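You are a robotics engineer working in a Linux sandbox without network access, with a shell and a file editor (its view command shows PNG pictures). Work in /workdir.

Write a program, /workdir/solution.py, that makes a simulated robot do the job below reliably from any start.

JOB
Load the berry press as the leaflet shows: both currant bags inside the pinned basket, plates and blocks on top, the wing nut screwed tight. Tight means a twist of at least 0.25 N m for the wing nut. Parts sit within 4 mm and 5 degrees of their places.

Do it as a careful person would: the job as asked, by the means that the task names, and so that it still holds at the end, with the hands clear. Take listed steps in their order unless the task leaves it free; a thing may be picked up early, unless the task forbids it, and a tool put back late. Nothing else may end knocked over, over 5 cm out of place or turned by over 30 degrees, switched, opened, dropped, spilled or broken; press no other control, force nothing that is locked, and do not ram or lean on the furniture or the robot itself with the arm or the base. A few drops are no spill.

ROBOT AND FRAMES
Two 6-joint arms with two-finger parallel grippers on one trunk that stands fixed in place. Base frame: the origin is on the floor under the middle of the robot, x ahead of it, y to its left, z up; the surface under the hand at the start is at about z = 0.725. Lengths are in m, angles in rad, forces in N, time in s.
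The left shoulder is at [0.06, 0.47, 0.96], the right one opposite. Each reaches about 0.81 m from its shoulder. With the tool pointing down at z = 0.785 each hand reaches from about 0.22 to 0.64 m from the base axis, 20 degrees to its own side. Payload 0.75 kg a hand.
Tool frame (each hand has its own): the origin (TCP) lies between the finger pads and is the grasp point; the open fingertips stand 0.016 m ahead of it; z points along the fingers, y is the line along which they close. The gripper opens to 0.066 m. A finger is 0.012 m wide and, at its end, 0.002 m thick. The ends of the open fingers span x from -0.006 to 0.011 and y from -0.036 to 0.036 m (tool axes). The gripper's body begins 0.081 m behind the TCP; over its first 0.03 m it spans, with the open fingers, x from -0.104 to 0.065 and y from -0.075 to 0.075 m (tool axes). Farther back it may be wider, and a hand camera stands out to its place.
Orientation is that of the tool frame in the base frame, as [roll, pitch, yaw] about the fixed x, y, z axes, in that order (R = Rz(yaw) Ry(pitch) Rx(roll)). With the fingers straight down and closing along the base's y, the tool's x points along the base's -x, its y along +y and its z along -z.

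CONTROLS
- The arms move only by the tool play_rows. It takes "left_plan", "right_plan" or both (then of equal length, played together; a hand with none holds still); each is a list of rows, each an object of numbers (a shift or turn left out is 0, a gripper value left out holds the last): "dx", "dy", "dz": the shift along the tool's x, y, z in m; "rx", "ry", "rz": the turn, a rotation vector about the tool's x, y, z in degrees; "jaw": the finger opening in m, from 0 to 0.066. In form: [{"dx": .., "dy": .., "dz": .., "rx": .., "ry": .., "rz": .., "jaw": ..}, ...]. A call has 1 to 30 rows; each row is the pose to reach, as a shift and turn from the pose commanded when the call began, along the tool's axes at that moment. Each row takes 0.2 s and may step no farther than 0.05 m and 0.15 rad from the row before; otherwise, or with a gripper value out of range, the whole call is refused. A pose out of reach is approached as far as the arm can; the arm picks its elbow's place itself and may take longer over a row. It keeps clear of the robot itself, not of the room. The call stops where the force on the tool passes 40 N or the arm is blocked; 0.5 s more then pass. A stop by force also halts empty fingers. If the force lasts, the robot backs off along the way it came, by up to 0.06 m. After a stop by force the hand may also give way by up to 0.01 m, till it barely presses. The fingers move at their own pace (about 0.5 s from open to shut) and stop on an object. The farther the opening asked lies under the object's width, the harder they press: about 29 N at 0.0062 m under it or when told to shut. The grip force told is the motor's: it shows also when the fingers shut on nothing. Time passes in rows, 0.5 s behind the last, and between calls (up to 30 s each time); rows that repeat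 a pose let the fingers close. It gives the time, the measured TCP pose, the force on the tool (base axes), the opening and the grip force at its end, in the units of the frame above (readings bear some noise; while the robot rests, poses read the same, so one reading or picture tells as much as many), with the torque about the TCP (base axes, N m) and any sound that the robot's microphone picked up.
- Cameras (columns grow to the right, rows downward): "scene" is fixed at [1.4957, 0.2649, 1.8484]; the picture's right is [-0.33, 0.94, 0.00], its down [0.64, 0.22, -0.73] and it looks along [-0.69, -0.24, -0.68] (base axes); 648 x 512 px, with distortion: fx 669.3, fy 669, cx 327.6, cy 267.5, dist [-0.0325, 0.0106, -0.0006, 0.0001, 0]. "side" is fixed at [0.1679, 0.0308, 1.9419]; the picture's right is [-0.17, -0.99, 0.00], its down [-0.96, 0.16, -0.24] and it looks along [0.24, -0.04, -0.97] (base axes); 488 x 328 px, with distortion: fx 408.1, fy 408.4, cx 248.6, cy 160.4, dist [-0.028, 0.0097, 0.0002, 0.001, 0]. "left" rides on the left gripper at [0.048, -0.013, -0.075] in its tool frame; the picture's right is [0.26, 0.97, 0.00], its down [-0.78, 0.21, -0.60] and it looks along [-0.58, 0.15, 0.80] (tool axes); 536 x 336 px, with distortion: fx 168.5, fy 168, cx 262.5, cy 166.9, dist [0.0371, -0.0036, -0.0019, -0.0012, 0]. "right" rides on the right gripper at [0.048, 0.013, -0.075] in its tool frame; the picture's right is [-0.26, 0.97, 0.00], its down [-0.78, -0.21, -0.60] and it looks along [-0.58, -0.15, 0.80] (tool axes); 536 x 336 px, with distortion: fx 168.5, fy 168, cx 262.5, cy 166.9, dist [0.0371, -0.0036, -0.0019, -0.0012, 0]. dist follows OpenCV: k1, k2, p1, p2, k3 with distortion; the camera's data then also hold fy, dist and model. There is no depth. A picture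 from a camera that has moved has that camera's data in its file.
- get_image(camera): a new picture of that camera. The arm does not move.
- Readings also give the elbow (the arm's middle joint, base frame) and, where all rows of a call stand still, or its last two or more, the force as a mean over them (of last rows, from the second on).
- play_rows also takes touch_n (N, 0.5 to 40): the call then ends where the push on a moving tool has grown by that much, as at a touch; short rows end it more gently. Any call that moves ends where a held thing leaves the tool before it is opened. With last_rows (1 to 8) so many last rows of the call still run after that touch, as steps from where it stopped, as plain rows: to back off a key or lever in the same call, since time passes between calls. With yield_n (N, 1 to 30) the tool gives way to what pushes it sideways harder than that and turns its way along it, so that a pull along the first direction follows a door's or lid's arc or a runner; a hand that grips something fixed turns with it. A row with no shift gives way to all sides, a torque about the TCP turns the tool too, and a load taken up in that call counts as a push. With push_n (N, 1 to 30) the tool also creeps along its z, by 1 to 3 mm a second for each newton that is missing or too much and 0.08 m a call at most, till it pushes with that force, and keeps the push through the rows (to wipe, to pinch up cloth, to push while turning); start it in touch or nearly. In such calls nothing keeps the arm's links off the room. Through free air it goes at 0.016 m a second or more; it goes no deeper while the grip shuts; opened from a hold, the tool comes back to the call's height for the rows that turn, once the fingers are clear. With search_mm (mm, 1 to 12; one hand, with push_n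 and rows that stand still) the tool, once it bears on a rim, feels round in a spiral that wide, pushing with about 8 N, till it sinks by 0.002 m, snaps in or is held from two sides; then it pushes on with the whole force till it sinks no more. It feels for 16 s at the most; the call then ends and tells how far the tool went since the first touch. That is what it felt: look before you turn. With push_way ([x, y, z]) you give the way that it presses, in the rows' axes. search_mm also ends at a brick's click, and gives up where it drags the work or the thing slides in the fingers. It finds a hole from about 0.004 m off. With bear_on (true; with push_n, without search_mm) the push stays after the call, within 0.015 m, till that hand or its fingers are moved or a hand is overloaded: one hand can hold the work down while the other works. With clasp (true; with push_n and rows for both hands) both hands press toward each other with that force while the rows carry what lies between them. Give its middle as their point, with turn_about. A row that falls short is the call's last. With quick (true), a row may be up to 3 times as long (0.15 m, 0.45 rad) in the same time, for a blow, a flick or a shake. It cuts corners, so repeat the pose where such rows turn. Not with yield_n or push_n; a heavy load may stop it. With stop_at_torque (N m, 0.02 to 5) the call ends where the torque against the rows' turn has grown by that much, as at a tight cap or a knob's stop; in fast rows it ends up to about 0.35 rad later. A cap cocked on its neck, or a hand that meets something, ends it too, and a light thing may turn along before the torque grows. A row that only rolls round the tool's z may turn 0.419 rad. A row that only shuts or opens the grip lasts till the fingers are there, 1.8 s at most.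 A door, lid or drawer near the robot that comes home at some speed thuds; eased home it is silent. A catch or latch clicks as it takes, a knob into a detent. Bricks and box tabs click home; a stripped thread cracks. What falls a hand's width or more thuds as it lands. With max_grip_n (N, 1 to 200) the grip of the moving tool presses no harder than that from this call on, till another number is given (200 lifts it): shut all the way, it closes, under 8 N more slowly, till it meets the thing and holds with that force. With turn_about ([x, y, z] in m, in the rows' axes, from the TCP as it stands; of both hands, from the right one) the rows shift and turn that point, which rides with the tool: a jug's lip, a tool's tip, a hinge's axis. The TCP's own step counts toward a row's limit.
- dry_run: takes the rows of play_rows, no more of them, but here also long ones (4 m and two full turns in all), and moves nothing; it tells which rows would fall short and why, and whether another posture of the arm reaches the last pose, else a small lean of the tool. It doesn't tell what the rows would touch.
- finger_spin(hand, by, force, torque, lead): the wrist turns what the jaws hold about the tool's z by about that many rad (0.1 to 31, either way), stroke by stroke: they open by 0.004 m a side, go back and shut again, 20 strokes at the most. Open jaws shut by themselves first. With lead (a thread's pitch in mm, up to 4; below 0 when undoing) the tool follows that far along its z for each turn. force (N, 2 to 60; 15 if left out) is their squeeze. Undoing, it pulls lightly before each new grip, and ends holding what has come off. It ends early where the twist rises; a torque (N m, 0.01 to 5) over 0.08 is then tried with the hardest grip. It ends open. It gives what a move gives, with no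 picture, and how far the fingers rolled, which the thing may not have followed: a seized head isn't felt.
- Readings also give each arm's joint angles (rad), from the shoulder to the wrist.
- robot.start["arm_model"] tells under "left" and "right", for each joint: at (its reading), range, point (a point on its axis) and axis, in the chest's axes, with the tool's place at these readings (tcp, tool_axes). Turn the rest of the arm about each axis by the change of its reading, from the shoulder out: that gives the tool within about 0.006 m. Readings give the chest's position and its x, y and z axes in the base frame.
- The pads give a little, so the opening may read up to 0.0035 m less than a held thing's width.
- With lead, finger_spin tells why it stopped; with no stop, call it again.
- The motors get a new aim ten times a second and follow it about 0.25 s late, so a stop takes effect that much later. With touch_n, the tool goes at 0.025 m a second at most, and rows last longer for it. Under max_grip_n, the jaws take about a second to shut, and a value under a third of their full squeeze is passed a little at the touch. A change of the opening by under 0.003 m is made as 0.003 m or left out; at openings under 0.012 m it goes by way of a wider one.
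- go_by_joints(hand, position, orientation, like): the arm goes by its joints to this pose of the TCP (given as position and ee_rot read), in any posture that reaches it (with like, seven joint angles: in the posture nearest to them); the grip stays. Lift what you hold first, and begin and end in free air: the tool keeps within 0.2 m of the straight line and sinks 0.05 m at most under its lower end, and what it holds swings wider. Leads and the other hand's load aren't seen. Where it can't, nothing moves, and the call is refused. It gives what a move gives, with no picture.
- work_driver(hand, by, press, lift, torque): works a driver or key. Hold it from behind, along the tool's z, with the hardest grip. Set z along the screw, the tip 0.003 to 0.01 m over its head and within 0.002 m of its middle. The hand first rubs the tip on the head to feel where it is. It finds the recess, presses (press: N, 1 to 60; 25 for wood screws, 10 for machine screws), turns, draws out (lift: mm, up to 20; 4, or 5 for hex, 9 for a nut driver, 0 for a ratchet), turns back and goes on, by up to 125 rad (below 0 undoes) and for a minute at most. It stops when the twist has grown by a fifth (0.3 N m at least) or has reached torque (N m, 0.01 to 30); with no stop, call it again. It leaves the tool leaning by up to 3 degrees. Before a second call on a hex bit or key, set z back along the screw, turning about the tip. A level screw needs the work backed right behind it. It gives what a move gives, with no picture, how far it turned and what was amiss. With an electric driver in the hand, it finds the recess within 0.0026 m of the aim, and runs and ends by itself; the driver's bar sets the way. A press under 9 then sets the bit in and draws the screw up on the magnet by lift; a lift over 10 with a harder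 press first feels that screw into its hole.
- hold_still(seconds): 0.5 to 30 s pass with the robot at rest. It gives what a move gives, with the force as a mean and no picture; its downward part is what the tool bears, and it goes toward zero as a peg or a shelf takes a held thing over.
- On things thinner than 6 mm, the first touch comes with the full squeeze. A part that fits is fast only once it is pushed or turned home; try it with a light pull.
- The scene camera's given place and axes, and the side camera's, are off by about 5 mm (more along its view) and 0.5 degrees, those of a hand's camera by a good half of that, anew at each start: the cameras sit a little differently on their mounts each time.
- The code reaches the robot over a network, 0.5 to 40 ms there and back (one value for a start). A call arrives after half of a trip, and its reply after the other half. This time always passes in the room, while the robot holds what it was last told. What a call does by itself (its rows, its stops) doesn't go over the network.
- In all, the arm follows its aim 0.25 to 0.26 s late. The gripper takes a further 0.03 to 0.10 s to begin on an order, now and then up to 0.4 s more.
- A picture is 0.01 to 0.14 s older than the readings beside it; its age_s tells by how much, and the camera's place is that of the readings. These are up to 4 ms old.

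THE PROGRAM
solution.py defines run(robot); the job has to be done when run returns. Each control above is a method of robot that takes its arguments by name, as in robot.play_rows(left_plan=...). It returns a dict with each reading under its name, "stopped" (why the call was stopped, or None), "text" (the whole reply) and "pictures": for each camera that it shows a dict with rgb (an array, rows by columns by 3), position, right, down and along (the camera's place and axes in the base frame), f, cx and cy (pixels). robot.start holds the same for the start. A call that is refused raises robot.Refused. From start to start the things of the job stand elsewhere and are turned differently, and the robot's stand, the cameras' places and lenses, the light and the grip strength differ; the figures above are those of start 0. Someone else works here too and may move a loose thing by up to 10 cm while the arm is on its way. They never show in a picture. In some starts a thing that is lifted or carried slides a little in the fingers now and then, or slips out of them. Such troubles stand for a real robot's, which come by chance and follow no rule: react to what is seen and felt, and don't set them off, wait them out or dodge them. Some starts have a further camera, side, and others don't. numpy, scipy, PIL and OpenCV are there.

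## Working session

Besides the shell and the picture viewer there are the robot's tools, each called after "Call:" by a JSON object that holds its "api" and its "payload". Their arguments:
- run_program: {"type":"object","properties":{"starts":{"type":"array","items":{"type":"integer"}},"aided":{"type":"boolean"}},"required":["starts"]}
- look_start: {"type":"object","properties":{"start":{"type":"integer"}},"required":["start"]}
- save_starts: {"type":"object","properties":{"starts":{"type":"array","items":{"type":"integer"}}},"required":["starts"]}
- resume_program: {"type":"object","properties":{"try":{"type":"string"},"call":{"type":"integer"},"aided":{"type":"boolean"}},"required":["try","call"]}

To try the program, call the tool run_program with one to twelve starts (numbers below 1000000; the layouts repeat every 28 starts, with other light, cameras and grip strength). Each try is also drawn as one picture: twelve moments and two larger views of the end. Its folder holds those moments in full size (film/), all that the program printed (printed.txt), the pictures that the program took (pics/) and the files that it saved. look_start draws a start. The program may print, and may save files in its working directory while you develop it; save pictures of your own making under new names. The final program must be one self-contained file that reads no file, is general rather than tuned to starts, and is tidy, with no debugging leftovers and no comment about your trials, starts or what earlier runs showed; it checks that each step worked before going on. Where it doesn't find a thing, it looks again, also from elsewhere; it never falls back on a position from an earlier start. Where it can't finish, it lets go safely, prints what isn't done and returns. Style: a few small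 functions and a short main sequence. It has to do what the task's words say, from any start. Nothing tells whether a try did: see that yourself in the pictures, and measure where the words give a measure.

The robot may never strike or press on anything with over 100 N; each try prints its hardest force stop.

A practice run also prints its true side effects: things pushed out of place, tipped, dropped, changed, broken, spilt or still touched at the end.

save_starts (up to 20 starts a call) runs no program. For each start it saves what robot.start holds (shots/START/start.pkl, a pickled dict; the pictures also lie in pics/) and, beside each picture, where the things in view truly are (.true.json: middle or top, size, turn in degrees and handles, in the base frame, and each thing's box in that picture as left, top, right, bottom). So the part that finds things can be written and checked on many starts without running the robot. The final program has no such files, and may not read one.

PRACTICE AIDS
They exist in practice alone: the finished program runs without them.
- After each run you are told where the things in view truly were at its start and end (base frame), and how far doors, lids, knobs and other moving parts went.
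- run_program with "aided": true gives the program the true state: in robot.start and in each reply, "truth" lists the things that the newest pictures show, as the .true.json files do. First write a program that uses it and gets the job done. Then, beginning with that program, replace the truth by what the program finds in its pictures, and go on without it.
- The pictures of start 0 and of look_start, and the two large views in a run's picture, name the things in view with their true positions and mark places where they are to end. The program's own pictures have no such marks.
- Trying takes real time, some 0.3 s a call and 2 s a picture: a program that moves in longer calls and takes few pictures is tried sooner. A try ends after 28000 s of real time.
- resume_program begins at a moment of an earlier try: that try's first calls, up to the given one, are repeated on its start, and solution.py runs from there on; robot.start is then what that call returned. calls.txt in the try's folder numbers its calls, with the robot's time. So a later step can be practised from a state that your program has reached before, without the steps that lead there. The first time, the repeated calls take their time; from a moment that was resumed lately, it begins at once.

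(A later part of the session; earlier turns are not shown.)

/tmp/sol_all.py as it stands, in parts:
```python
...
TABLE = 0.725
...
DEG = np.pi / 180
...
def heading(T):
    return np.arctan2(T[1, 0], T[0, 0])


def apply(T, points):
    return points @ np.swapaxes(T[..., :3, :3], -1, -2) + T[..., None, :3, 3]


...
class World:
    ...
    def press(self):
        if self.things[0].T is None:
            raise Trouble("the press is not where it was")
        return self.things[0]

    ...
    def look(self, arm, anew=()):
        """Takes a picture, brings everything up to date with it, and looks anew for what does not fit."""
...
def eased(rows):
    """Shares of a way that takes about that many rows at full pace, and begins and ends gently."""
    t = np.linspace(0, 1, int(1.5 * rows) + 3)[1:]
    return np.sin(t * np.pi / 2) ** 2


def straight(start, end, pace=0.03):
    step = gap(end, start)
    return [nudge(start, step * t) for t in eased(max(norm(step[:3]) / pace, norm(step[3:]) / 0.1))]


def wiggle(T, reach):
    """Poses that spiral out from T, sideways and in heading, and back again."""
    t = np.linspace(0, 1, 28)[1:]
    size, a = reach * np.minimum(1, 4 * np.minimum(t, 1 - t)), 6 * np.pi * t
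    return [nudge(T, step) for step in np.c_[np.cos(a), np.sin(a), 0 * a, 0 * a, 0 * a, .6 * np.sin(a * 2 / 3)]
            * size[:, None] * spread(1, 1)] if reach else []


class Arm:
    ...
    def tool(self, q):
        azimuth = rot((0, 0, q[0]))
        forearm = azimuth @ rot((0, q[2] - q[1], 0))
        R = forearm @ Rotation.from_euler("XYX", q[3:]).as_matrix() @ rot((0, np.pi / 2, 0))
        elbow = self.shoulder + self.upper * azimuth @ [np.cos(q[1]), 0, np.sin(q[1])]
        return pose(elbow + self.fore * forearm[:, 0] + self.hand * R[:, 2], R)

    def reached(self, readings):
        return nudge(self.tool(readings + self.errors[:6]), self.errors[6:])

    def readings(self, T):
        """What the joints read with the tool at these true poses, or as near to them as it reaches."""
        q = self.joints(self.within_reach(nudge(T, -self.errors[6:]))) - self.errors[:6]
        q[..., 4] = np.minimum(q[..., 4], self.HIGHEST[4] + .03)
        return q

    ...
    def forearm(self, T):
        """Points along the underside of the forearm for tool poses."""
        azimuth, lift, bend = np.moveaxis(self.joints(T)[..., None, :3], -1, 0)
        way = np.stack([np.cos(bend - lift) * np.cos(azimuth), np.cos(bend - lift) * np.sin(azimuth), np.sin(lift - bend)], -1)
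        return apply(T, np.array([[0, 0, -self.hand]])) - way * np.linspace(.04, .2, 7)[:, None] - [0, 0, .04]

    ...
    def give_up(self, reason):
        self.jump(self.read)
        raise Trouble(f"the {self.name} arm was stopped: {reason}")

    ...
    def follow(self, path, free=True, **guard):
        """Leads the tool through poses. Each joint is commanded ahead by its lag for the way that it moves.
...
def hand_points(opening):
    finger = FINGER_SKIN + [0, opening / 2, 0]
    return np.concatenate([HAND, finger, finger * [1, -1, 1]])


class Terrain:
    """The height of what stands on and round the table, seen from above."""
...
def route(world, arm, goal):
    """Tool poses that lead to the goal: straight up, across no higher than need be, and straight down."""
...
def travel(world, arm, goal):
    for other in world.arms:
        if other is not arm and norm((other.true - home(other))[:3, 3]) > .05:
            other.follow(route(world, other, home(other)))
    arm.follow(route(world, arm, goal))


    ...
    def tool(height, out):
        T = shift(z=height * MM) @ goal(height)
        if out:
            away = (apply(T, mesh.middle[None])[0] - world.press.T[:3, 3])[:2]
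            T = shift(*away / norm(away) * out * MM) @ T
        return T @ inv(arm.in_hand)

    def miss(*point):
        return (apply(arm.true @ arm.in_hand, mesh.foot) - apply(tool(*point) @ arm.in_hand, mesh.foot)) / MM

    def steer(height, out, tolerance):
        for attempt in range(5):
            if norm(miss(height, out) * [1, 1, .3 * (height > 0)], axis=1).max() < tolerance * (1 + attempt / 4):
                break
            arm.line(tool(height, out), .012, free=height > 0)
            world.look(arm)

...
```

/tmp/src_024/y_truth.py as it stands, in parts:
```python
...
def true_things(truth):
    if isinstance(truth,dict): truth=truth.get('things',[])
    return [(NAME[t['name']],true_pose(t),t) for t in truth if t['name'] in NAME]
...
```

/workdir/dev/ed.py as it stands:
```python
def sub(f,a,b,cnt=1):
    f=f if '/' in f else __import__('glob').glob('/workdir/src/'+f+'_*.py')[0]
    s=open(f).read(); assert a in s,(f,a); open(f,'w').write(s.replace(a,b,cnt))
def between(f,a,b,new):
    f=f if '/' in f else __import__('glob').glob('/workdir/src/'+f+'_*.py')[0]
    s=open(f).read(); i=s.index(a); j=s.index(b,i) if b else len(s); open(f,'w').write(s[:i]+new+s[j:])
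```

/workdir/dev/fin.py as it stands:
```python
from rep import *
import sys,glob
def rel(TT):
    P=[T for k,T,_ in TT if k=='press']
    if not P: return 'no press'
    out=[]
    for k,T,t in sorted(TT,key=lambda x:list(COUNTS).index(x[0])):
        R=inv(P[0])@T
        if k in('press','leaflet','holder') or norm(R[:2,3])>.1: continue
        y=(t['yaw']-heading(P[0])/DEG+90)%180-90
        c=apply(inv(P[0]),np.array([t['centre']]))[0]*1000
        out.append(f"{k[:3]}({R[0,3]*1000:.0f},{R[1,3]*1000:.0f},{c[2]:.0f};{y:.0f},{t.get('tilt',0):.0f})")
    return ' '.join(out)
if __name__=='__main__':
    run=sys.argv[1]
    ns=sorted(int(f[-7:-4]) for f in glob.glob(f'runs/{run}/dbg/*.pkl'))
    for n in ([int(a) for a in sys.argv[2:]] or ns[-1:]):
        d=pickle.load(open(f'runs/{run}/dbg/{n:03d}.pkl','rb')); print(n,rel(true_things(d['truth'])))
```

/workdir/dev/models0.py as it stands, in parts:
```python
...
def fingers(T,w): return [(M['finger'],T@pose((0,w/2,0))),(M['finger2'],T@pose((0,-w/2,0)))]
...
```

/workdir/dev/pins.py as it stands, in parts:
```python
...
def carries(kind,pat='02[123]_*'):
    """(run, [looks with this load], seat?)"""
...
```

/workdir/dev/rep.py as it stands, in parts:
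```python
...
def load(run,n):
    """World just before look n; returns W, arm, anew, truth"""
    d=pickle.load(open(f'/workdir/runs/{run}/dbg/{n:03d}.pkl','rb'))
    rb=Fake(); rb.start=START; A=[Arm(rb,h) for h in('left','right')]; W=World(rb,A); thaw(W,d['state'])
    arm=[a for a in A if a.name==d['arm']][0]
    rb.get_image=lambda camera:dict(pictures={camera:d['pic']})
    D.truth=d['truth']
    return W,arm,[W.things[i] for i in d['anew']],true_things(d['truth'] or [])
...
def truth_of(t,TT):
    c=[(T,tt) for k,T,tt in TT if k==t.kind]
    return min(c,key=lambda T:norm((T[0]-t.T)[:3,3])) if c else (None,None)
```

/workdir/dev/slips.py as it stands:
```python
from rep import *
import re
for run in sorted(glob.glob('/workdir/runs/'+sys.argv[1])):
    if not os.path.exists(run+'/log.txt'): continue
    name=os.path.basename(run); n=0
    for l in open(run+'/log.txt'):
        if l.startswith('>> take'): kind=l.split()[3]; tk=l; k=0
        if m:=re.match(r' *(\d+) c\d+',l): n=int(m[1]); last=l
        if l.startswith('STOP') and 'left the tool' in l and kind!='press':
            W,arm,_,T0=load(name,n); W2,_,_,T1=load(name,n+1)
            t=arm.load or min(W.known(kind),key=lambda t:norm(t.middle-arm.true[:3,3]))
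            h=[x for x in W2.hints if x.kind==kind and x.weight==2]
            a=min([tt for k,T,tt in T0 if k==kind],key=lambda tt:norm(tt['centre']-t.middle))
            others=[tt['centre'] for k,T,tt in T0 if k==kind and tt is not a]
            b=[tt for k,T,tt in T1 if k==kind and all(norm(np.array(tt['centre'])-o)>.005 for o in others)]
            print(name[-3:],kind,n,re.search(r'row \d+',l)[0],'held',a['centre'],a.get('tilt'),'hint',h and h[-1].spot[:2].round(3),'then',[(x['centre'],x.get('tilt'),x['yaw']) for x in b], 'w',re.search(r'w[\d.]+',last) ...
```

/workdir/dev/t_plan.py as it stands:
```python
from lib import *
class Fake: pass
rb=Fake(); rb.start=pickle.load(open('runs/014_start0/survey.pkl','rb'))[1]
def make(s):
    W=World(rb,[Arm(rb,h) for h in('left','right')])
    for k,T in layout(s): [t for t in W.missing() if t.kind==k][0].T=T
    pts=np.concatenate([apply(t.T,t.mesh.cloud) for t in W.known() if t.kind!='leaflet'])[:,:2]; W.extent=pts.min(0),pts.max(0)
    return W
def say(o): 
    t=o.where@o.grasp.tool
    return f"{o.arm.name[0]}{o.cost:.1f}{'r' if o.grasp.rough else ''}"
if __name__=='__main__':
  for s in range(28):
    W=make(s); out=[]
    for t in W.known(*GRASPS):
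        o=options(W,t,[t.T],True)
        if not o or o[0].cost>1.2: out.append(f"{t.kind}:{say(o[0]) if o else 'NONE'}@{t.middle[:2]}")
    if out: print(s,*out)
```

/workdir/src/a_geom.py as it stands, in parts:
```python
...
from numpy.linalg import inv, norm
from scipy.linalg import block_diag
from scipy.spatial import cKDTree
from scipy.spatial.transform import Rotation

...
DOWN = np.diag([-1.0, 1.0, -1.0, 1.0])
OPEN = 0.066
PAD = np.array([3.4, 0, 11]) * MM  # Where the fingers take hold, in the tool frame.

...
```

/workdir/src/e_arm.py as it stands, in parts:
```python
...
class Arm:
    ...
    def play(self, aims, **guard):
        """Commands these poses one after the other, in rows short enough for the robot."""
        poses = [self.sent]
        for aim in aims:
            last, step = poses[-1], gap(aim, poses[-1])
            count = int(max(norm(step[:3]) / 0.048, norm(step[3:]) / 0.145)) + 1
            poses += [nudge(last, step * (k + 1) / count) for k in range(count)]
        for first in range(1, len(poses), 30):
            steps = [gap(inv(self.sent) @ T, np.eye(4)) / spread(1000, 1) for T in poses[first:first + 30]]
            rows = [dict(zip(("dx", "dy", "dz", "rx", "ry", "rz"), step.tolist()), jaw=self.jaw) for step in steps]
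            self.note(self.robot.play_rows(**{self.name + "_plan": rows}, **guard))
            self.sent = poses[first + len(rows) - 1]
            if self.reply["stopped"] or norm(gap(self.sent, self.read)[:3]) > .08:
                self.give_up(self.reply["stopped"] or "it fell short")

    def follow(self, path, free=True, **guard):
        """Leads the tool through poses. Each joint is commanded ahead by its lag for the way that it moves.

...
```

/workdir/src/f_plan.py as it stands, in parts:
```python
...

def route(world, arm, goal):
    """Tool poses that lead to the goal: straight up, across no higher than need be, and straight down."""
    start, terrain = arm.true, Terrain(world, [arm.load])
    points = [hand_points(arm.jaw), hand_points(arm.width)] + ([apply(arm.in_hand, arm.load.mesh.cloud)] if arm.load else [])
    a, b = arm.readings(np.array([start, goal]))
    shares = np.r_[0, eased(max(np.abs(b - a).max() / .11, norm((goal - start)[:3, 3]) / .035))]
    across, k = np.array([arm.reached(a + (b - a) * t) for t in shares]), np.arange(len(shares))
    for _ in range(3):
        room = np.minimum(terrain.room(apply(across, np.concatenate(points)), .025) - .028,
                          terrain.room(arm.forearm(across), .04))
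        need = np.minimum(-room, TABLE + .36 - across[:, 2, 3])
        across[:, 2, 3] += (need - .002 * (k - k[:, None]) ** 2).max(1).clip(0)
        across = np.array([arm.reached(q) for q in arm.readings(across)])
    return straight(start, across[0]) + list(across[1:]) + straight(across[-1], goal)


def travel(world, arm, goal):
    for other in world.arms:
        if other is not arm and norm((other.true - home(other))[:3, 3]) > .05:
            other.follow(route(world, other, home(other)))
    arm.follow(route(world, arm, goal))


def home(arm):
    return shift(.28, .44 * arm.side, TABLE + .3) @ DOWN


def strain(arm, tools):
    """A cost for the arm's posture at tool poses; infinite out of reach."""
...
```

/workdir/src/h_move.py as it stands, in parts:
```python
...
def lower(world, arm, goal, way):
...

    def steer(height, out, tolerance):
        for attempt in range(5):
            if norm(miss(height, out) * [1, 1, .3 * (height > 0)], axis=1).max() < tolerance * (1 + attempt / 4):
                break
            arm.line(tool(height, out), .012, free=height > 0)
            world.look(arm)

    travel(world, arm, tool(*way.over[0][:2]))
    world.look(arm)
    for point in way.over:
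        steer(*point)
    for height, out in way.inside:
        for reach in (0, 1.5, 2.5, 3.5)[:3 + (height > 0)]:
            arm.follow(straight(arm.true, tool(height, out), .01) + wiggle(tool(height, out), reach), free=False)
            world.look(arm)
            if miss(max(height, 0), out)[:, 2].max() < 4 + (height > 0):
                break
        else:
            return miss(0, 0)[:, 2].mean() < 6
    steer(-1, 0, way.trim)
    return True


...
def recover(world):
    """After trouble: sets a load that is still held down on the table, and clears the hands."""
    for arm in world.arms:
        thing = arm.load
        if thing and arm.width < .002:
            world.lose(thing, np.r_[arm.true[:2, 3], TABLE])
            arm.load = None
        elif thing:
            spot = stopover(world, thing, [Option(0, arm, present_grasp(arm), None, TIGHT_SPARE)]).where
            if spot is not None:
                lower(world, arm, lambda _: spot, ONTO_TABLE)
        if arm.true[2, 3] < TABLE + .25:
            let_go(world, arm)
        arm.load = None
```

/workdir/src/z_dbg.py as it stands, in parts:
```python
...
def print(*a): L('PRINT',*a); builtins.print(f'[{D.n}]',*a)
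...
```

```bash
cd /workdir; cp -r src /tmp/src_026; ./lg 026_start162 36 78 | cut -c1-165; ./py dev/fin.py 026_start162 52 56 61 64 68 72 76 77
```

```text
 36 r [402 -59 102] w43.5 *bag:.35 hand (-0.6 -2.0 -1.8 0.5 -0.8 -0.1) goal (0.5 -1.0 0.7 0.2 0.1 0.3)
>> let_go c87 
 37 r [399 -57 149] w49.6
>> install c90 
>> correction c90 
 38 r [382 -43 250] w65.6
 39 r [360 -47 250] w65.6
 seat bag 0 .87 est(1.8 0.7 33.8 0.2 1.2 0.4) true(2.6 1.1 34.5 0.0 0.0 2.0) tilt 0
 40 r [ 461 -288 208] w65.6
>> take c97 bag right cost 1.7 seat (1, 0) contact [-18. 29.53 58. ] toolz [0.34, 0.03, -0.94] spare 0.016 rough False
 41 r [ 436 -306 120] w58.6
 42 r [ 438 -305 89] w58.6
 43 r [ 440 -304 97] w43.8 *bag:.42 hand (1.0 -3.4 -1.4 1.1 -0.7 0.3)
>> lower c105 
 44 r [325 -55 192] w43.8 *bag:.39 hand (1.0 -3.4 -1.4 1.1 -0.6 0.3) goal (-15.4 0.2 89.2 -0.6 0.1 -0.1)
 45 r [338 -57 131] w43.8 *bag:.38 hand (1.0 -3.4 -1.4 1.1 -0.6 0.3) goal (-2.3 -1.7 27.7 0.2 0.0 -0.2)
 46 r [342 -57 117] w43.8 *bag:.36 hand (1.0 -3.4 -1.4 1.1 -0.6 0.3) goal (1.4 -1.9 14.5 0.1 -0.2 -0.3)
 47 r [342 -57 117] w43.8 *bag:.36 hand (1.0 -3.4 -1.4 1.1 -0.6 0.3) goal (1.3 -2.0 14.1 0.1 -0.1 -0.3)
 48 r [342 -57 116] w43.8 *bag:.39 hand (1.0 -3.4 -1.4 1.1 -0.6 0.3) goal (0.9 -2.1 13.2 -0.1 0.2 -0.2)
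 49 r [342 -58 115] w43.8 *bag:.37 hand (1.0 -3.4 -1.4 1.1 -0.6 0.3) goal (1.1 -2.6 11.9 -0.2 0.1 -0.2)
 50 r [341 -58 114] w43.8 *bag:.37 hand (1.0 -3.4 -1.4 1.1 -0.6 0.3) goal (1.5 -2.7 11.0 -0.2 -0.2 -0.5)
 51 r [342 -57 104] w43.8 *bag:.37 hand (1.0 -3.4 -1.4 1.2 -0.6 0.3) goal (1.3 -2.2 0.8 0.0 -0.0 -0.5)
 52 r [342 -57 104] w43.8 *bag:.37 hand (1.0 -3.4 -1.4 1.2 -0.6 0.3) goal (1.1 -2.1 0.5 0.0 0.2 -0.4)
>> let_go c123 
 53 r [340 -57 151] w49.9
>> install c126 
>> correction c126 
 54 r [382 -43 251] w65.9
 55 r [361 -48 250] w65.9
 seat bag 0 .67 est(1.4 1.7 33.6 0.9 1.1 1.1) true(2.6 2.1 34.5 0.0 0.0 2.0) tilt 0
 seat bag 1 .92 est(0.9 1.4 33.5 -2.4 -0.2 -179.5) true(1.2 1.0 34.5 -0.0 -0.0 -179.0) tilt 0
 56 l [520 147 258] w65.9
>> take c134 black left cost 0.3 seat (0, 0) contact [-15.99 58.87 86. ] toolz [0.25, 0.07, -0.97] spare 0.016 rough False
 57 l [567 170 145] w23.4
 58 l [565 168 116] w23.4
 59 l [564 169 113] w8.0 *bla:.51 hand (0.5 1.9 -2.0 -0.5 0.5 0.3)
>> lower c142 
 60 l [432 -17 233] w8.0 *bla:.35 hand (0.5 1.9 -2.1 -0.5 0.5 0.3) goal (0.8 2.6 105.4 0.0 -0.0 -0.0)
 61 l [432 -20 201] w8.0 *bla:.35 hand (0.5 1.9 -2.1 -0.5 0.5 0.3) goal (0.1 1.6 73.6 0.7 0.5 0.0)
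 62 l [431 -20 204] w8.0 *bla:.36 hand (0.5 1.9 -2.1 -0.5 0.5 0.3) goal (-0.2 0.3 76.7 0.3 0.3 -0.1)
 63 l [430 -20 187] w8.0 *bla:.36 hand (0.5 1.9 -2.1 -0.5 0.5 0.3) goal (-1.2 0.9 59.1 0.4 0.4 -0.2)
 64 l [431 -20 168] w8.0 *bla:.36 hand (0.5 1.9 -2.1 -0.5 0.5 0.3) goal (0.4 0.0 40.0 0.1 -0.0 0.0)
 65 l [432 -21 143] w8.0 *bla:.37 hand (0.5 1.9 -2.1 -0.5 0.5 0.3) goal (1.6 -0.5 15.5 -0.1 -0.0 0.1)
 66 l [434 -24 136] w8.3 *bla:.41 hand (0.5 1.9 -2.1 -0.5 0.5 0.3) goal (4.5 -5.3 8.4 -1.5 -0.8 -0.7)
 67 l [433 -23 137] w8.0 *bla:.45 hand (0.7 2.3 -1.6 -0.9 0.7 0.3) goal (3.8 -4.4 8.4 -1.5 -0.6 -0.5)
 68 l [433 -23 137] w8.0 *bla:.44 hand (0.7 2.3 -1.6 -0.9 0.7 0.3) goal (4.0 -4.4 8.0 -1.1 -0.8 -0.3)
PRINT Trying again: the black does not go down into its place
>> recover c162 
>> lower c162 
 69 l [549 85 125] w8.0 *bla:.52 hand (0.7 2.3 -1.6 -0.9 0.7 0.3) goal (-0.9 0.3 30.6 0.2 0.3 -0.1)
 70 l [549 85 104] w8.0 *bla:.49 hand (0.7 2.3 -1.6 -0.9 0.7 0.3) goal (-0.8 -0.2 9.4 -0.0 0.3 0.1)
 71 l [550 85 96] w8.0 *bla:.49 hand (0.7 3.2 -1.6 -1.3 0.4 -0.1) goal (0.9 -2.1 1.2 -0.4 0.2 0.3)
>> let_go c168 
>> install c170 
>> correction c170 
 72 l [385 -7 245] w65.9
 73 l [355 -10 247] w65.9
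 seat bag 0 1.16 est(3.0 3.6 34.3 0.7 0.4 0.9) true(4.0 3.2 34.5 0.0 0.0 1.0) tilt 0
PRINT The bag sits badly and is taken again.
>> take c176 bag right cost 2.3 seat (0, 0) contact [18. 29.53 58. ] toolz [-0.34, 0.03, -0.94] spare 0.016 rough False
 74 r [400 -63 157] w58.9
 75 r [402 -62 122] w58.9
 76 r [401 -64 127] w43.2 *bag:.46 hand (-0.3 -2.0 0.3 1.0 -0.3 0.2)
>> lower c185 
STOP play_rows stopped in row 7 (right hand): the held thing left the tool; the commanded pose is now the measured one
PRINT Trying again: the right arm was stopped: stopped in row 7 (right hand): the held thing left the tool; the commanded pose is now the measured one
>> recover c187 
>> let_go c187 
>> install c189 
>> correction c189 
 77 r [382 -46 251] w65.9
 78 r [377 -32 249] w65.9
 seat bag 1 .75 est(0.4 1.5 33.2 -2.4 -0.1 -179.4) true(1.2 1.0 34.5 -0.0 -0.0 -179.0) tilt 0
52 bag(3,2,70;2,0) bag(2,2,72;1,1)
56 bag(3,2,70;2,0) bag(1,1,70;1,0)
61 bla(2,5,155;1,2) bag(3,2,70;2,0) bag(1,1,70;1,0)
64 bla(3,4,121;1,3) bag(3,2,70;2,0) bag(1,1,70;1,0)
68 bla(5,6,92;0,1) bag(4,3,70;1,0) bag(1,1,70;1,0)
72 bag(4,3,70;1,0) bag(1,1,70;1,0)
76 bag(7,2,93;2,1) bag(1,1,70;1,0)
77 bag(25,42,68;-17,67) bag(1,1,70;1,0)
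```

```bash
cd /workdir && ./py dev/slips.py '026_*'; cat /tmp/seq0.txt /tmp/seq1.txt | grep -c . ; grep -h "FAIL\|LOOP\|Error" /tmp/seq0.txt /tmp/seq1.txt
```

```text
144 pin 123 row 5 held [0.316, 0.272, 0.733] 90 hint [0.33 0.25] then [([0.314, 0.279, 0.733], 90, 45.0)] w w32.0
148 bag 40 row 10 held [0.615, -0.218, 0.781] 1 hint [ 0.5  -0.11] then [([0.545, -0.178, 0.761], 0, -141.0)] w w43.3
148 pin 122 row 5 held [0.312, 0.369, 0.733] 90 hint [0.32 0.4 ] then [([0.326, 0.368, 0.733], 90, 165.0)] w w31.9
162 bag 76 row 7 held [0.402, -0.051, 0.818] 1 hint [ 0.4  -0.06] then [([0.439, -0.081, 0.793], 67, -109.0)] w w43.2
165 plate 147 row 14 held [0.355, -0.364, 0.774] 1 hint [ 0.36 -0.33] then [([0.363, -0.344, 0.742], 0, 155.0)] w w12.9
22
ModuleNotFoundError: No module named 'cv2'
ModuleNotFoundError: No module named 'cv2'
```

```bash
cd /workdir && (for p in 0; do OMP_NUM_THREADS=1 PYTHONPATH=/workdir/dev:$PYTHONPATH nohup python dev/t_seq.py $(seq 28 83) > /tmp/seq$p.txt 2>&1 & done); cat > dev/t_half.py <<'E'
from pins import *
# error of the held thing relative to the press, at the look with the load ~60 mm over its seat
for kind in sys.argv[2:]:
  for run,ns,seat in carries(kind,sys.argv[1]):
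    if not seat or len(ns)<5: continue
    n=ns[4 if kind!='bag' else 3]
    W,arm,anew,TT=load(run,n+1); _,_,_,TT=load(run,n); t=arm.load
    if t is None: continue
    T,tt=truth_of(t,TT); P=[T for k,T,_ in TT if k=='press'][0]
    c=np.array([0,.027 if kind!='bag' else .0315,tt['size'][2]/2*0+(.05 if kind!='bag' else .036)])
    E=inv(W.press.T)@t.T; e=apply(E,c[None])[0]-apply(inv(P),np.array([tt['centre']]))[0]
    e=E[:3,:3].T@e
    up=t.T[:3,:3].T@[0,0,1]
    print(run[-12:],kind,n,arm.name[0],'err',(e*1e3).round(1),'yaw %.1f'%(((heading(E)-tt['yaw']*DEG+heading(P)+np.pi)%(2*np.pi)-np.pi)/DEG),'tilt',tt['tilt'],'est %.1f'%(np.arccos(up[2])/DEG),'fit %.2f'%t.fit)
E
./py dev/t_half.py '02[46]_*' black green
```

```text
024_start144 black 94 l err [-0.5 -1.4  3.8] yaw -0.2 tilt 3 est 0.3 fit 0.39
024_start145 black 68 l err [-0.2 -0.6 -1.1] yaw 0.8 tilt 1 est 0.0 fit 0.45
024_start146 black 119 l err [-0.2 -1.5 -0.2] yaw -0.6 tilt 1 est 0.3 fit 0.38
024_start147 black 71 l err [-0.3 -2.4 -0.5] yaw -0.4 tilt 1 est 0.8 fit 0.37
024_start148 black 91 l err [ 0.1 -1.8 -1.9] yaw -0.0 tilt 0 est 0.4 fit 0.52
024_start149 black 70 l err [-0.2 -0.5 -0.7] yaw 0.8 tilt 0 est 0.1 fit 0.46
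024_start150 black 60 l err [-0.4 -1.6 -1.3] yaw -0.2 tilt 1 est 0.1 fit 0.53
024_start151 black 78 l err [ 0.6 -1.  -1.3] yaw 0.1 tilt 0 est 0.3 fit 0.47
024_start152 black 58 l err [-0.5 -1.7 -0.4] yaw -0.1 tilt 0 est 0.2 fit 0.51
024_start153 black 55 l err [-0.4 -1.7 -0.4] yaw 0.9 tilt 0 est 0.4 fit 0.46
024_start154 black 100 l err [ 0.1 -1.5 -0.7] yaw -0.4 tilt 0 est 0.1 fit 0.40
024_start155 black 58 l err [ 0.2 -2.1 -0.9] yaw 0.2 tilt 1 est 0.1 fit 0.21
026_start144 black 97 l err [-0.6 -1.3  0.9] yaw 0.2 tilt 1 est 0.4 fit 0.42
026_start148 black 92 l err [ 1.3 -1.7 -1.1] yaw 0.9 tilt 1 est 0.9 fit 0.46
026_start156 black 118 l err [ 0.5 -1.4 -0.6] yaw 0.8 tilt 0 est 0.1 fit 0.43
026_start157 black 75 l err [-2.8 -1.9  1.1] yaw -1.1 tilt 2 est 0.3 fit 0.36
026_start158 black 75 l err [-0.3 -1.1 -0.8] yaw 0.0 tilt 0 est 0.4 fit 0.46
026_start159 black 82 l err [ 0.8 -1.5  0. ] yaw -0.3 tilt 4 est 3.0 fit 0.37
026_start162 black 63 l err [-3.1 -2.8  1.6] yaw -1.2 tilt 3 est 0.5 fit 0.36
026_start163 black 56 l err [ 0.4 -0.7 -0.1] yaw 0.0 tilt 0 est 0.3 fit 0.46
026_start164 black 66 l err [-0.9 -0.9  0.2] yaw 0.9 tilt 1 est 0.6 fit 0.38
026_start165 black 68 l err [-1.  -0.8  0.7] yaw -0.4 tilt 2 est 0.9 fit 0.44
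026_start166 black 125 l err [ 1.4 -1.8 -0.3] yaw -0.2 tilt 1 est 0.9 fit 0.39
026_start167 black 95 l err [ 0.3 -1.  -0.7] yaw -1.0 tilt 1 est 0.2 fit 0.43
024_start144 green 110 l err [ 0.4 -0.6  0. ] yaw 0.2 tilt 0 est 0.2 fit 0.43
024_start145 green 85 l err [-0.2 -1.1  0.4] yaw 0.1 tilt 0 est 0.3 fit 0.43
024_start146 green 133 l err [-0.1 -1.4  0.1] yaw -0.1 tilt 1 est 0.3 fit 0.45
024_start148 green 107 l err [-0.5 -1.7 -0.8] yaw -0.7 tilt 0 est 0.1 fit 0.54
024_start149 green 86 l err [-1.2 -1.   0.2] yaw -0.0 tilt 1 est 0.3 fit 0.42
024_start150 green 76 l err [ 0.4 -1.2 16.3] yaw -0.1 tilt 1 est 0.1 fit 0.30
024_start150 green 94 l err [ 0.2 -0.9 -0.6] yaw -0.1 tilt 1 est 0.1 fit 0.35
024_start151 green 92 l err [-0.2 -1.2 -0.2] yaw 0.8 tilt 0 est 0.1 fit 0.41
024_start152 green 76 l err [ 0.3  0.5 -0.7] yaw -0.1 tilt 0 est 0.1 fit 0.51
024_start153 green 70 l err [ 0.6 -0.6 -0.7] yaw 0.8 tilt 0 est 0.3 fit 0.52
024_start154 green 115 l err [-0.7 -1.1  0. ] yaw 0.1 tilt 1 est 0.2 fit 0.35
024_start155 green 73 l err [-0.3 -0.5 -0.3] yaw 0.3 tilt 1 est 0.3 fit 0.47
026_start144 green 114 l err [-0.  -0.8 -0.3] yaw 0.1 tilt 0 est 0.1 fit 0.40
026_start148 green 110 l err [-1.5 -0.7 -0.3] yaw -0.6 tilt 0 est 0.0 fit 0.57
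026_start156 green 134 l err [-0.3 -0.8 -0.8] yaw 0.0 tilt 1 est 0.5 fit 0.47
026_start157 green 91 l err [ 0.8 -0.9  1. ] yaw -0.2 tilt 0 est 0.0 fit 0.44
026_start158 green 91 l err [ 0.3 -0.8 -0.1] yaw -1.2 tilt 0 est 0.1 fit 0.37
026_start159 green 102 l err [-0.8 -1.  -1.2] yaw -0.9 tilt 0 est 0.1 fit 0.42
026_start163 green 71 l err [ 0.6 -1.9 -0.7] yaw 0.2 tilt 1 est 0.4 fit 0.41
026_start164 green 84 l err [ 0.4 -1.6 -0.2] yaw 0.2 tilt 0 est 0.2 fit 0.45
026_start165 green 83 l err [ 0.3 -1.8  0.5] yaw 0.0 tilt 0 est 0.1 fit 0.47
026_start166 green 142 l err [-0.5 -0.7 -0.2] yaw -1.8 tilt 0 est 0.1 fit 0.40
026_start167 green 109 l err [ 0.3 -2.4 -1. ] yaw -1.1 tilt 1 est 0.2 fit 0.54
```

```bash
cd /workdir && cat > dev/t_inh.py <<'E'
from pins import *
OFF=dict(black=(0,.027,.05),green=(0,.027,.05),bag=(0,.0315,.036),plate=(0,.031,.0167),block=(0,0,.012),nut=(0,0,.0197),pin=(0,0,.031))
bad=[];tot=0
for kind in OFF:
  for run,ns,seat in carries(kind,sys.argv[1]):
    tot+=1; row=[]
    for n in ns:
      try: d=pickle.load(open(f'runs/{run}/dbg/{n+1:03d}.pkl','rb'))['state']; TT=true_things(pickle.load(open(f'runs/{run}/dbg/{n:03d}.pkl','rb'))['truth'])
      except FileNotFoundError: continue
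      a=[a for a in d['arms'] if a['load'] is not None]
      if not a: continue
      t=d['things'][a[0]['load']]; T=t['T']; c=apply(T,np.array([OFF[kind]]))[0]
      tt=min([tt for k,_,tt in TT if k==kind],key=lambda tt:norm(tt['centre']-c)); e=c-tt['centre']
      P=[T for k,T,_ in TT if k=='press']; Pe=d['things'][0]['T']
      if P and norm((c-Pe[:3,3])[:2])<.11: e=apply(inv(Pe),c[None])[0]-apply(inv(P[0]),np.array([tt['centre']]))[0]
      else: e[:2]=0
      dt=tt.get('tilt',0)-np.arccos(T[2,2].clip(-1,1))/DEG
      row.append((n,(e*1e3).round().astype(int).tolist(),round(dt),round(float(t['fit'] or 0),2),bool(norm(e)>.0042 or abs(dt)>(2.6 if kind!='pin' else 6))))
    if sum(r[-1] for r in row)>=2: print(run[:3],run[-3:],kind,*[f'{r[0]}{r[1]}t{r[2]}f{r[3]}'.replace(' ','').replace('f0.','f.') for r in row[:5]])
print(tot)
E
./py dev/t_inh.py '02[346]_*'
```

```text
024 144 black 90[0,0,1]t0f.47 91[0,-2,-1]t1f.41 92[0,-1,4]t-2f.38 93[0,-1,4]t2f.38 94[0,-1,4]t3f.39
026 162 black 59[0,0,0]t1f.51 60[-3,-4,1]t3f.35 61[-3,-3,1]t1f.35 62[-3,-4,1]t3f.36 63[-3,-3,2]t2f.36
024 150 green 72[0,0,17]t1f.35 73[-1,0,16]t1f.32 74[-1,1,16]t1f.32 75[-1,1,16]t1f.29 76[0,1,16]t1f.3
023 133 bag 35[0,0,-1]t-1f.47 36[2,0,0]t3f.41 37[3,0,0]t4f.43 38[2,0,0]t3f.43 39[1,-1,-2]t0f.59
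023 142 bag 43[0,0,0]t0f.47 44[2,0,1]t5f.46 45[3,0,0]t5f.57 46[2,0,0]t5f.44 47[2,0,-1]t4f.44
024 146 bag 69[0,0,1]t0f.44 70[-1,0,1]t8f.21 71[-3,0,2]t8f.19 72[-2,0,0]t6f.26 73[-2,0,-1]t7f.27
024 146 bag 83[0,0,0]t0f.41 84[0,0,-1]t2f.45 85[0,0,-1]t4f.48 86[1,-1,-1]t3f.48
024 148 bag 39[0,0,-1]t0f.52 40[3,0,-1]t3f.39 41[3,0,-1]t3f.4 42[2,0,0]t3f.41 43[2,1,0]t4f.39
024 148 bag 51[0,0,1]t0f.46 52[0,0,0]t2f.37 53[0,0,0]t3f.34 54[0,0,0]t2f.31 55[0,-1,0]t3f.33
024 148 bag 73[1,-1,1]t-1f.38 74[1,0,1]t3f.38 75[1,-1,1]t3f.36 76[1,-1,1]t3f.33 77[0,0,1]t1f.31
024 154 bag 64[0,0,0]t1f.4 65[0,-1,0]t2f.26 66[-1,-1,0]t3f.27 67[-1,-1,0]t3f.29 68[-1,-1,0]t1f.29
024 154 bag 76[0,-1,0]t-1f.49 77[0,-1,0]t2f.42 78[0,-1,0]t3f.48 79[0,-1,0]t3f.45
026 148 bag 77[0,0,-1]t-2f.36 78[0,0,-1]t3f.34 79[0,1,-1]t3f.4 80[0,1,0]t3f.37
023 132 plate 147[0,0,1]t-4f.31 148[1,0,0]t4f.25 149[1,0,0]t4f.23 150[1,0,0]t4f.24 151[0,0,0]t4f.37
023 134 plate 147[0,0,1]t0f.48 148[0,1,-2]t0f.26 149[0,0,-2]t1f.26 150[0,0,-1]t1f.21 151[0,0,-1]t1f.22
023 137 plate 125[0,0,-1]t-1f.53 126[0,1,0]t3f.45 127[1,1,-1]t4f.5 128[0,0,0]t4f.51 129[0,0,1]t4f.53
023 141 plate 151[0,0,0]t0f.4 152[0,0,1]t3f.17 153[0,0,0]t3f.15 154[0,0,0]t3f.2 155[0,0,1]t3f.36
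024 144 plate 166[0,0,0]t0f.34 167[0,0,1]t3f.16 168[-1,0,2]t3f.11 169[0,0,1]t3f.16 170[1,0,1]t1f.37
024 145 plate 156[0,0,0]t-1f.44 157[0,0,0]t3f.22 158[-1,0,0]t3f.18 159[0,0,0]t3f.23 160[-1,0,0]t3f.44
024 146 plate 193[0,0,0]t0f.57 194[1,-1,0]t4f.3 195[2,-1,2]t3f.42 196[1,-1,1]t3f.44 197[1,-1,1]t3f.45
024 154 plate 177[0,0,0]t-1f.42 178[-1,0,0]t3f.19 179[-1,0,1]t3f.18 180[-1,0,1]t3f.21 181[-1,1,0]t4f.32
026 144 plate 172[0,0,0]t0f.34 173[-1,0,1]t4f.15 174[-1,0,1]t4f.09 175[-1,0,1]t3f.17 176[2,0,2]t2f.36
026 156 plate 215[0,0,-1]t-3f.48 216[0,0,0]t3f.44 217[0,0,-1]t3f.45
026 158 plate 168[0,0,-1]t3f.38 169[0,0,-1]t3f.39 170[0,0,0]t3f.38
026 165 plate 154[0,0,0]t0f.5 155[0,1,1]t3f.27 156[0,1,0]t3f.23 157[-1,1,0]t3f.25 158[0,1,1]t3f.42
023 133 block 167[0,0,1]t11f.59 168[0,0,2]t14f.47
023 141 block 164[0,0,0]t0f.61 165[0,0,-1]t3f.35 166[0,-1,-1]t3f.31 167[0,0,-1]t2f.34 168[0,0,-2]t3f.28
026 157 block 19[0,0,-2]t15f.38 20[0,0,-3]t16f.39 21[0,0,-3]t16f.41
026 157 block 181[0,0,-4]t24f.42 182[0,0,-4]t23f.44 183[0,0,-4]t25f.37
026 157 block 191[0,0,0]t0f.41 192[-1,1,0]t3f.28 193[-1,0,0]t3f.24 194[-1,0,1]t3f.28 195[0,0,1]t3f.27
023 137 pin 113[0,0,0]t-1f.35 114[-3,-10,0]t17f.27 115[-2,-9,-1]t18f.26 116[-3,-9,0]t18f.26 117[-3,-9,0]t18f.22
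494
```

```bash
cd /workdir && cat > /tmp/e5.py <<'E'
import sys; sys.path.insert(0,'dev')
from ed import *
between('f','def route(','def travel(','''def route(world, arm, goal):
    """Tool poses that lead to the goal over all things. A load is kept low, so that it cannot fall far."""
    start, terrain = arm.true, Terrain(world, [arm.load])
    points = [hand_points(arm.jaw), hand_points(arm.width)] + ([apply(arm.in_hand, arm.load.mesh.cloud)] if arm.load else [])
    a, b = arm.readings(np.array([start, goal]))
    across = np.array([arm.reached(q) for q in np.linspace(a, b, 2 + int(pacing(arm, [start, goal])[-1] * 1.5))])
    apart = cdist(across[:, :2, 3], across[:, :2, 3]) + cdist(*[pacing(arm, across)[:, None]] * 2) * .008
    if arm.load:
        across[:, 2, 3] = np.minimum(across[:, 2, 3], start[2, 3])
    for _ in range(3):
        room = np.minimum(terrain.room(apply(across, np.concatenate(points)), .025) - .028,
                          terrain.room(arm.forearm(across), .04))
        need = np.minimum(-room, TABLE + .36 - across[:, 2, 3])
        across[:, 2, 3] += (need - (8 if arm.load else 1.5) * apart ** 2).max(1).clip(0)
        across = np.array([arm.reached(q) for q in arm.readings(across)])
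    rows = pacing(arm, across)
    path = [arm.reached(q) for q in interp1d(rows / rows[-1], arm.readings(across), axis=0)(eased(rows[-1]))]
    return straight(start, across[0]) + path + straight(across[-1], goal)


def pacing(arm, poses):
    """How many rows at full pace it takes to get from the first of some tool poses to each one."""
    poses = np.array(poses)
    turns, shifts = np.diff(arm.readings(poses), axis=0), np.diff(poses[:, :3, 3], axis=0)
    return np.r_[0, np.cumsum(np.maximum(abs(turns).max(1) / .11, norm(shifts, axis=1) / .035) + .001)]


''')
sub('a','''from scipy.linalg import block_diag
from scipy.spatial import cKDTree
''','''from scipy.interpolate import interp1d
from scipy.linalg import block_diag
from scipy.spatial import cKDTree
from scipy.spatial.distance import cdist
''')
between('h','    travel(world, arm, tool(*way.over[0][:2]))','    steer(-1, 0, way.trim)','''    def above():
        return miss(0, 0)[:, 2].mean()

    if norm(miss(0, 0)[:, :2], axis=1).max() > 20:
        travel(world, arm, tool(*way.over[0][:2]))
        world.look(arm)
    for point in [point for point in way.over[:-1] if point[0] < above() + 15] + [way.over[-1]]:
        steer(*point)
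    for height, out in way.inside:
        for reach in (0, 1.5, 2.5, 3.5):
            if reach > 2:
                arm.imprint = None
                steer(above() + 5, out, 1.5)
            arm.follow(straight(arm.true, tool(height, out), .01) + wiggle(tool(height, out), reach), free=False)
            world.look(arm)
            if miss(max(height, 0), out)[:, 2].max() < 4 + (height > 0) + reach / 2:
                break
        else:
            return above() < 6
''')
sub('e','''                self.give_up(self.reply["stopped"] or "it fell short")
''','''                self.give_up(self.reply["stopped"] or "it fell short")
            if self.load and self.width < EMPTY:
                self.give_up("the fingers are empty")
''')
sub('a','OPEN = 0.066\n','OPEN, EMPTY = 0.066, 0.002  # Openings of the fingers.\n')
sub('h','if thing and arm.width < .002:','if thing and arm.width < EMPTY:')
E
python /tmp/e5.py; cat dev/t_route.py | head -30; grep -h "FAIL\|LOOP\|Error" /tmp/seq0.txt; wc -l /tmp/seq0.txt
```

```text
from rep import *
import sys
run,n=sys.argv[1],int(sys.argv[2]); m=int(sys.argv[3])
W,arm,anew,TT=load(run,n); W.look(arm)
print('start',arm.true[:3,3].round(3),(arm.joints(arm.read)).round(2))
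W2,a2,_,_=load(run,m)
g=a2.true
path=route(W,arm,g)
for T in path:
    q=arm.readings(T); print(T[:3,3].round(3),T[:3,2].round(2),q.round(2),'wrist',(T[:3,3]-.2*T[:3,2]).round(3))
12 /tmp/seq0.txt
```

```bash
cd /workdir; ls; wc -l src/*.py; grep -c . /tmp/seq0.txt; grep "FAIL\|LOOP\|Error" /tmp/seq0.txt; ps aux | grep t_seq | head
```

```text
__pycache__
dev
explib.py
lg
lg.py
mk.sh
mont.py
pics
py
runs
shots
solution.py
src
start0
top.py
tr.py
v
   86 src/a_geom.py
  124 src/b_shapes.py
  284 src/c_vision.py
  327 src/d_world.py
  178 src/e_arm.py
  100 src/f_plan.py
  191 src/g_grasp.py
  191 src/h_move.py
  235 src/i_job.py
   14 src/k_run.py
   19 src/t_ctl.py
   10 src/t_survey.py
   17 src/y_truth.py
   91 src/z_dbg.py
 1867 total
14
agent     9215  0.0  0.0   4320  2604 ?        S    10:10   0:00 grep t_seq
```

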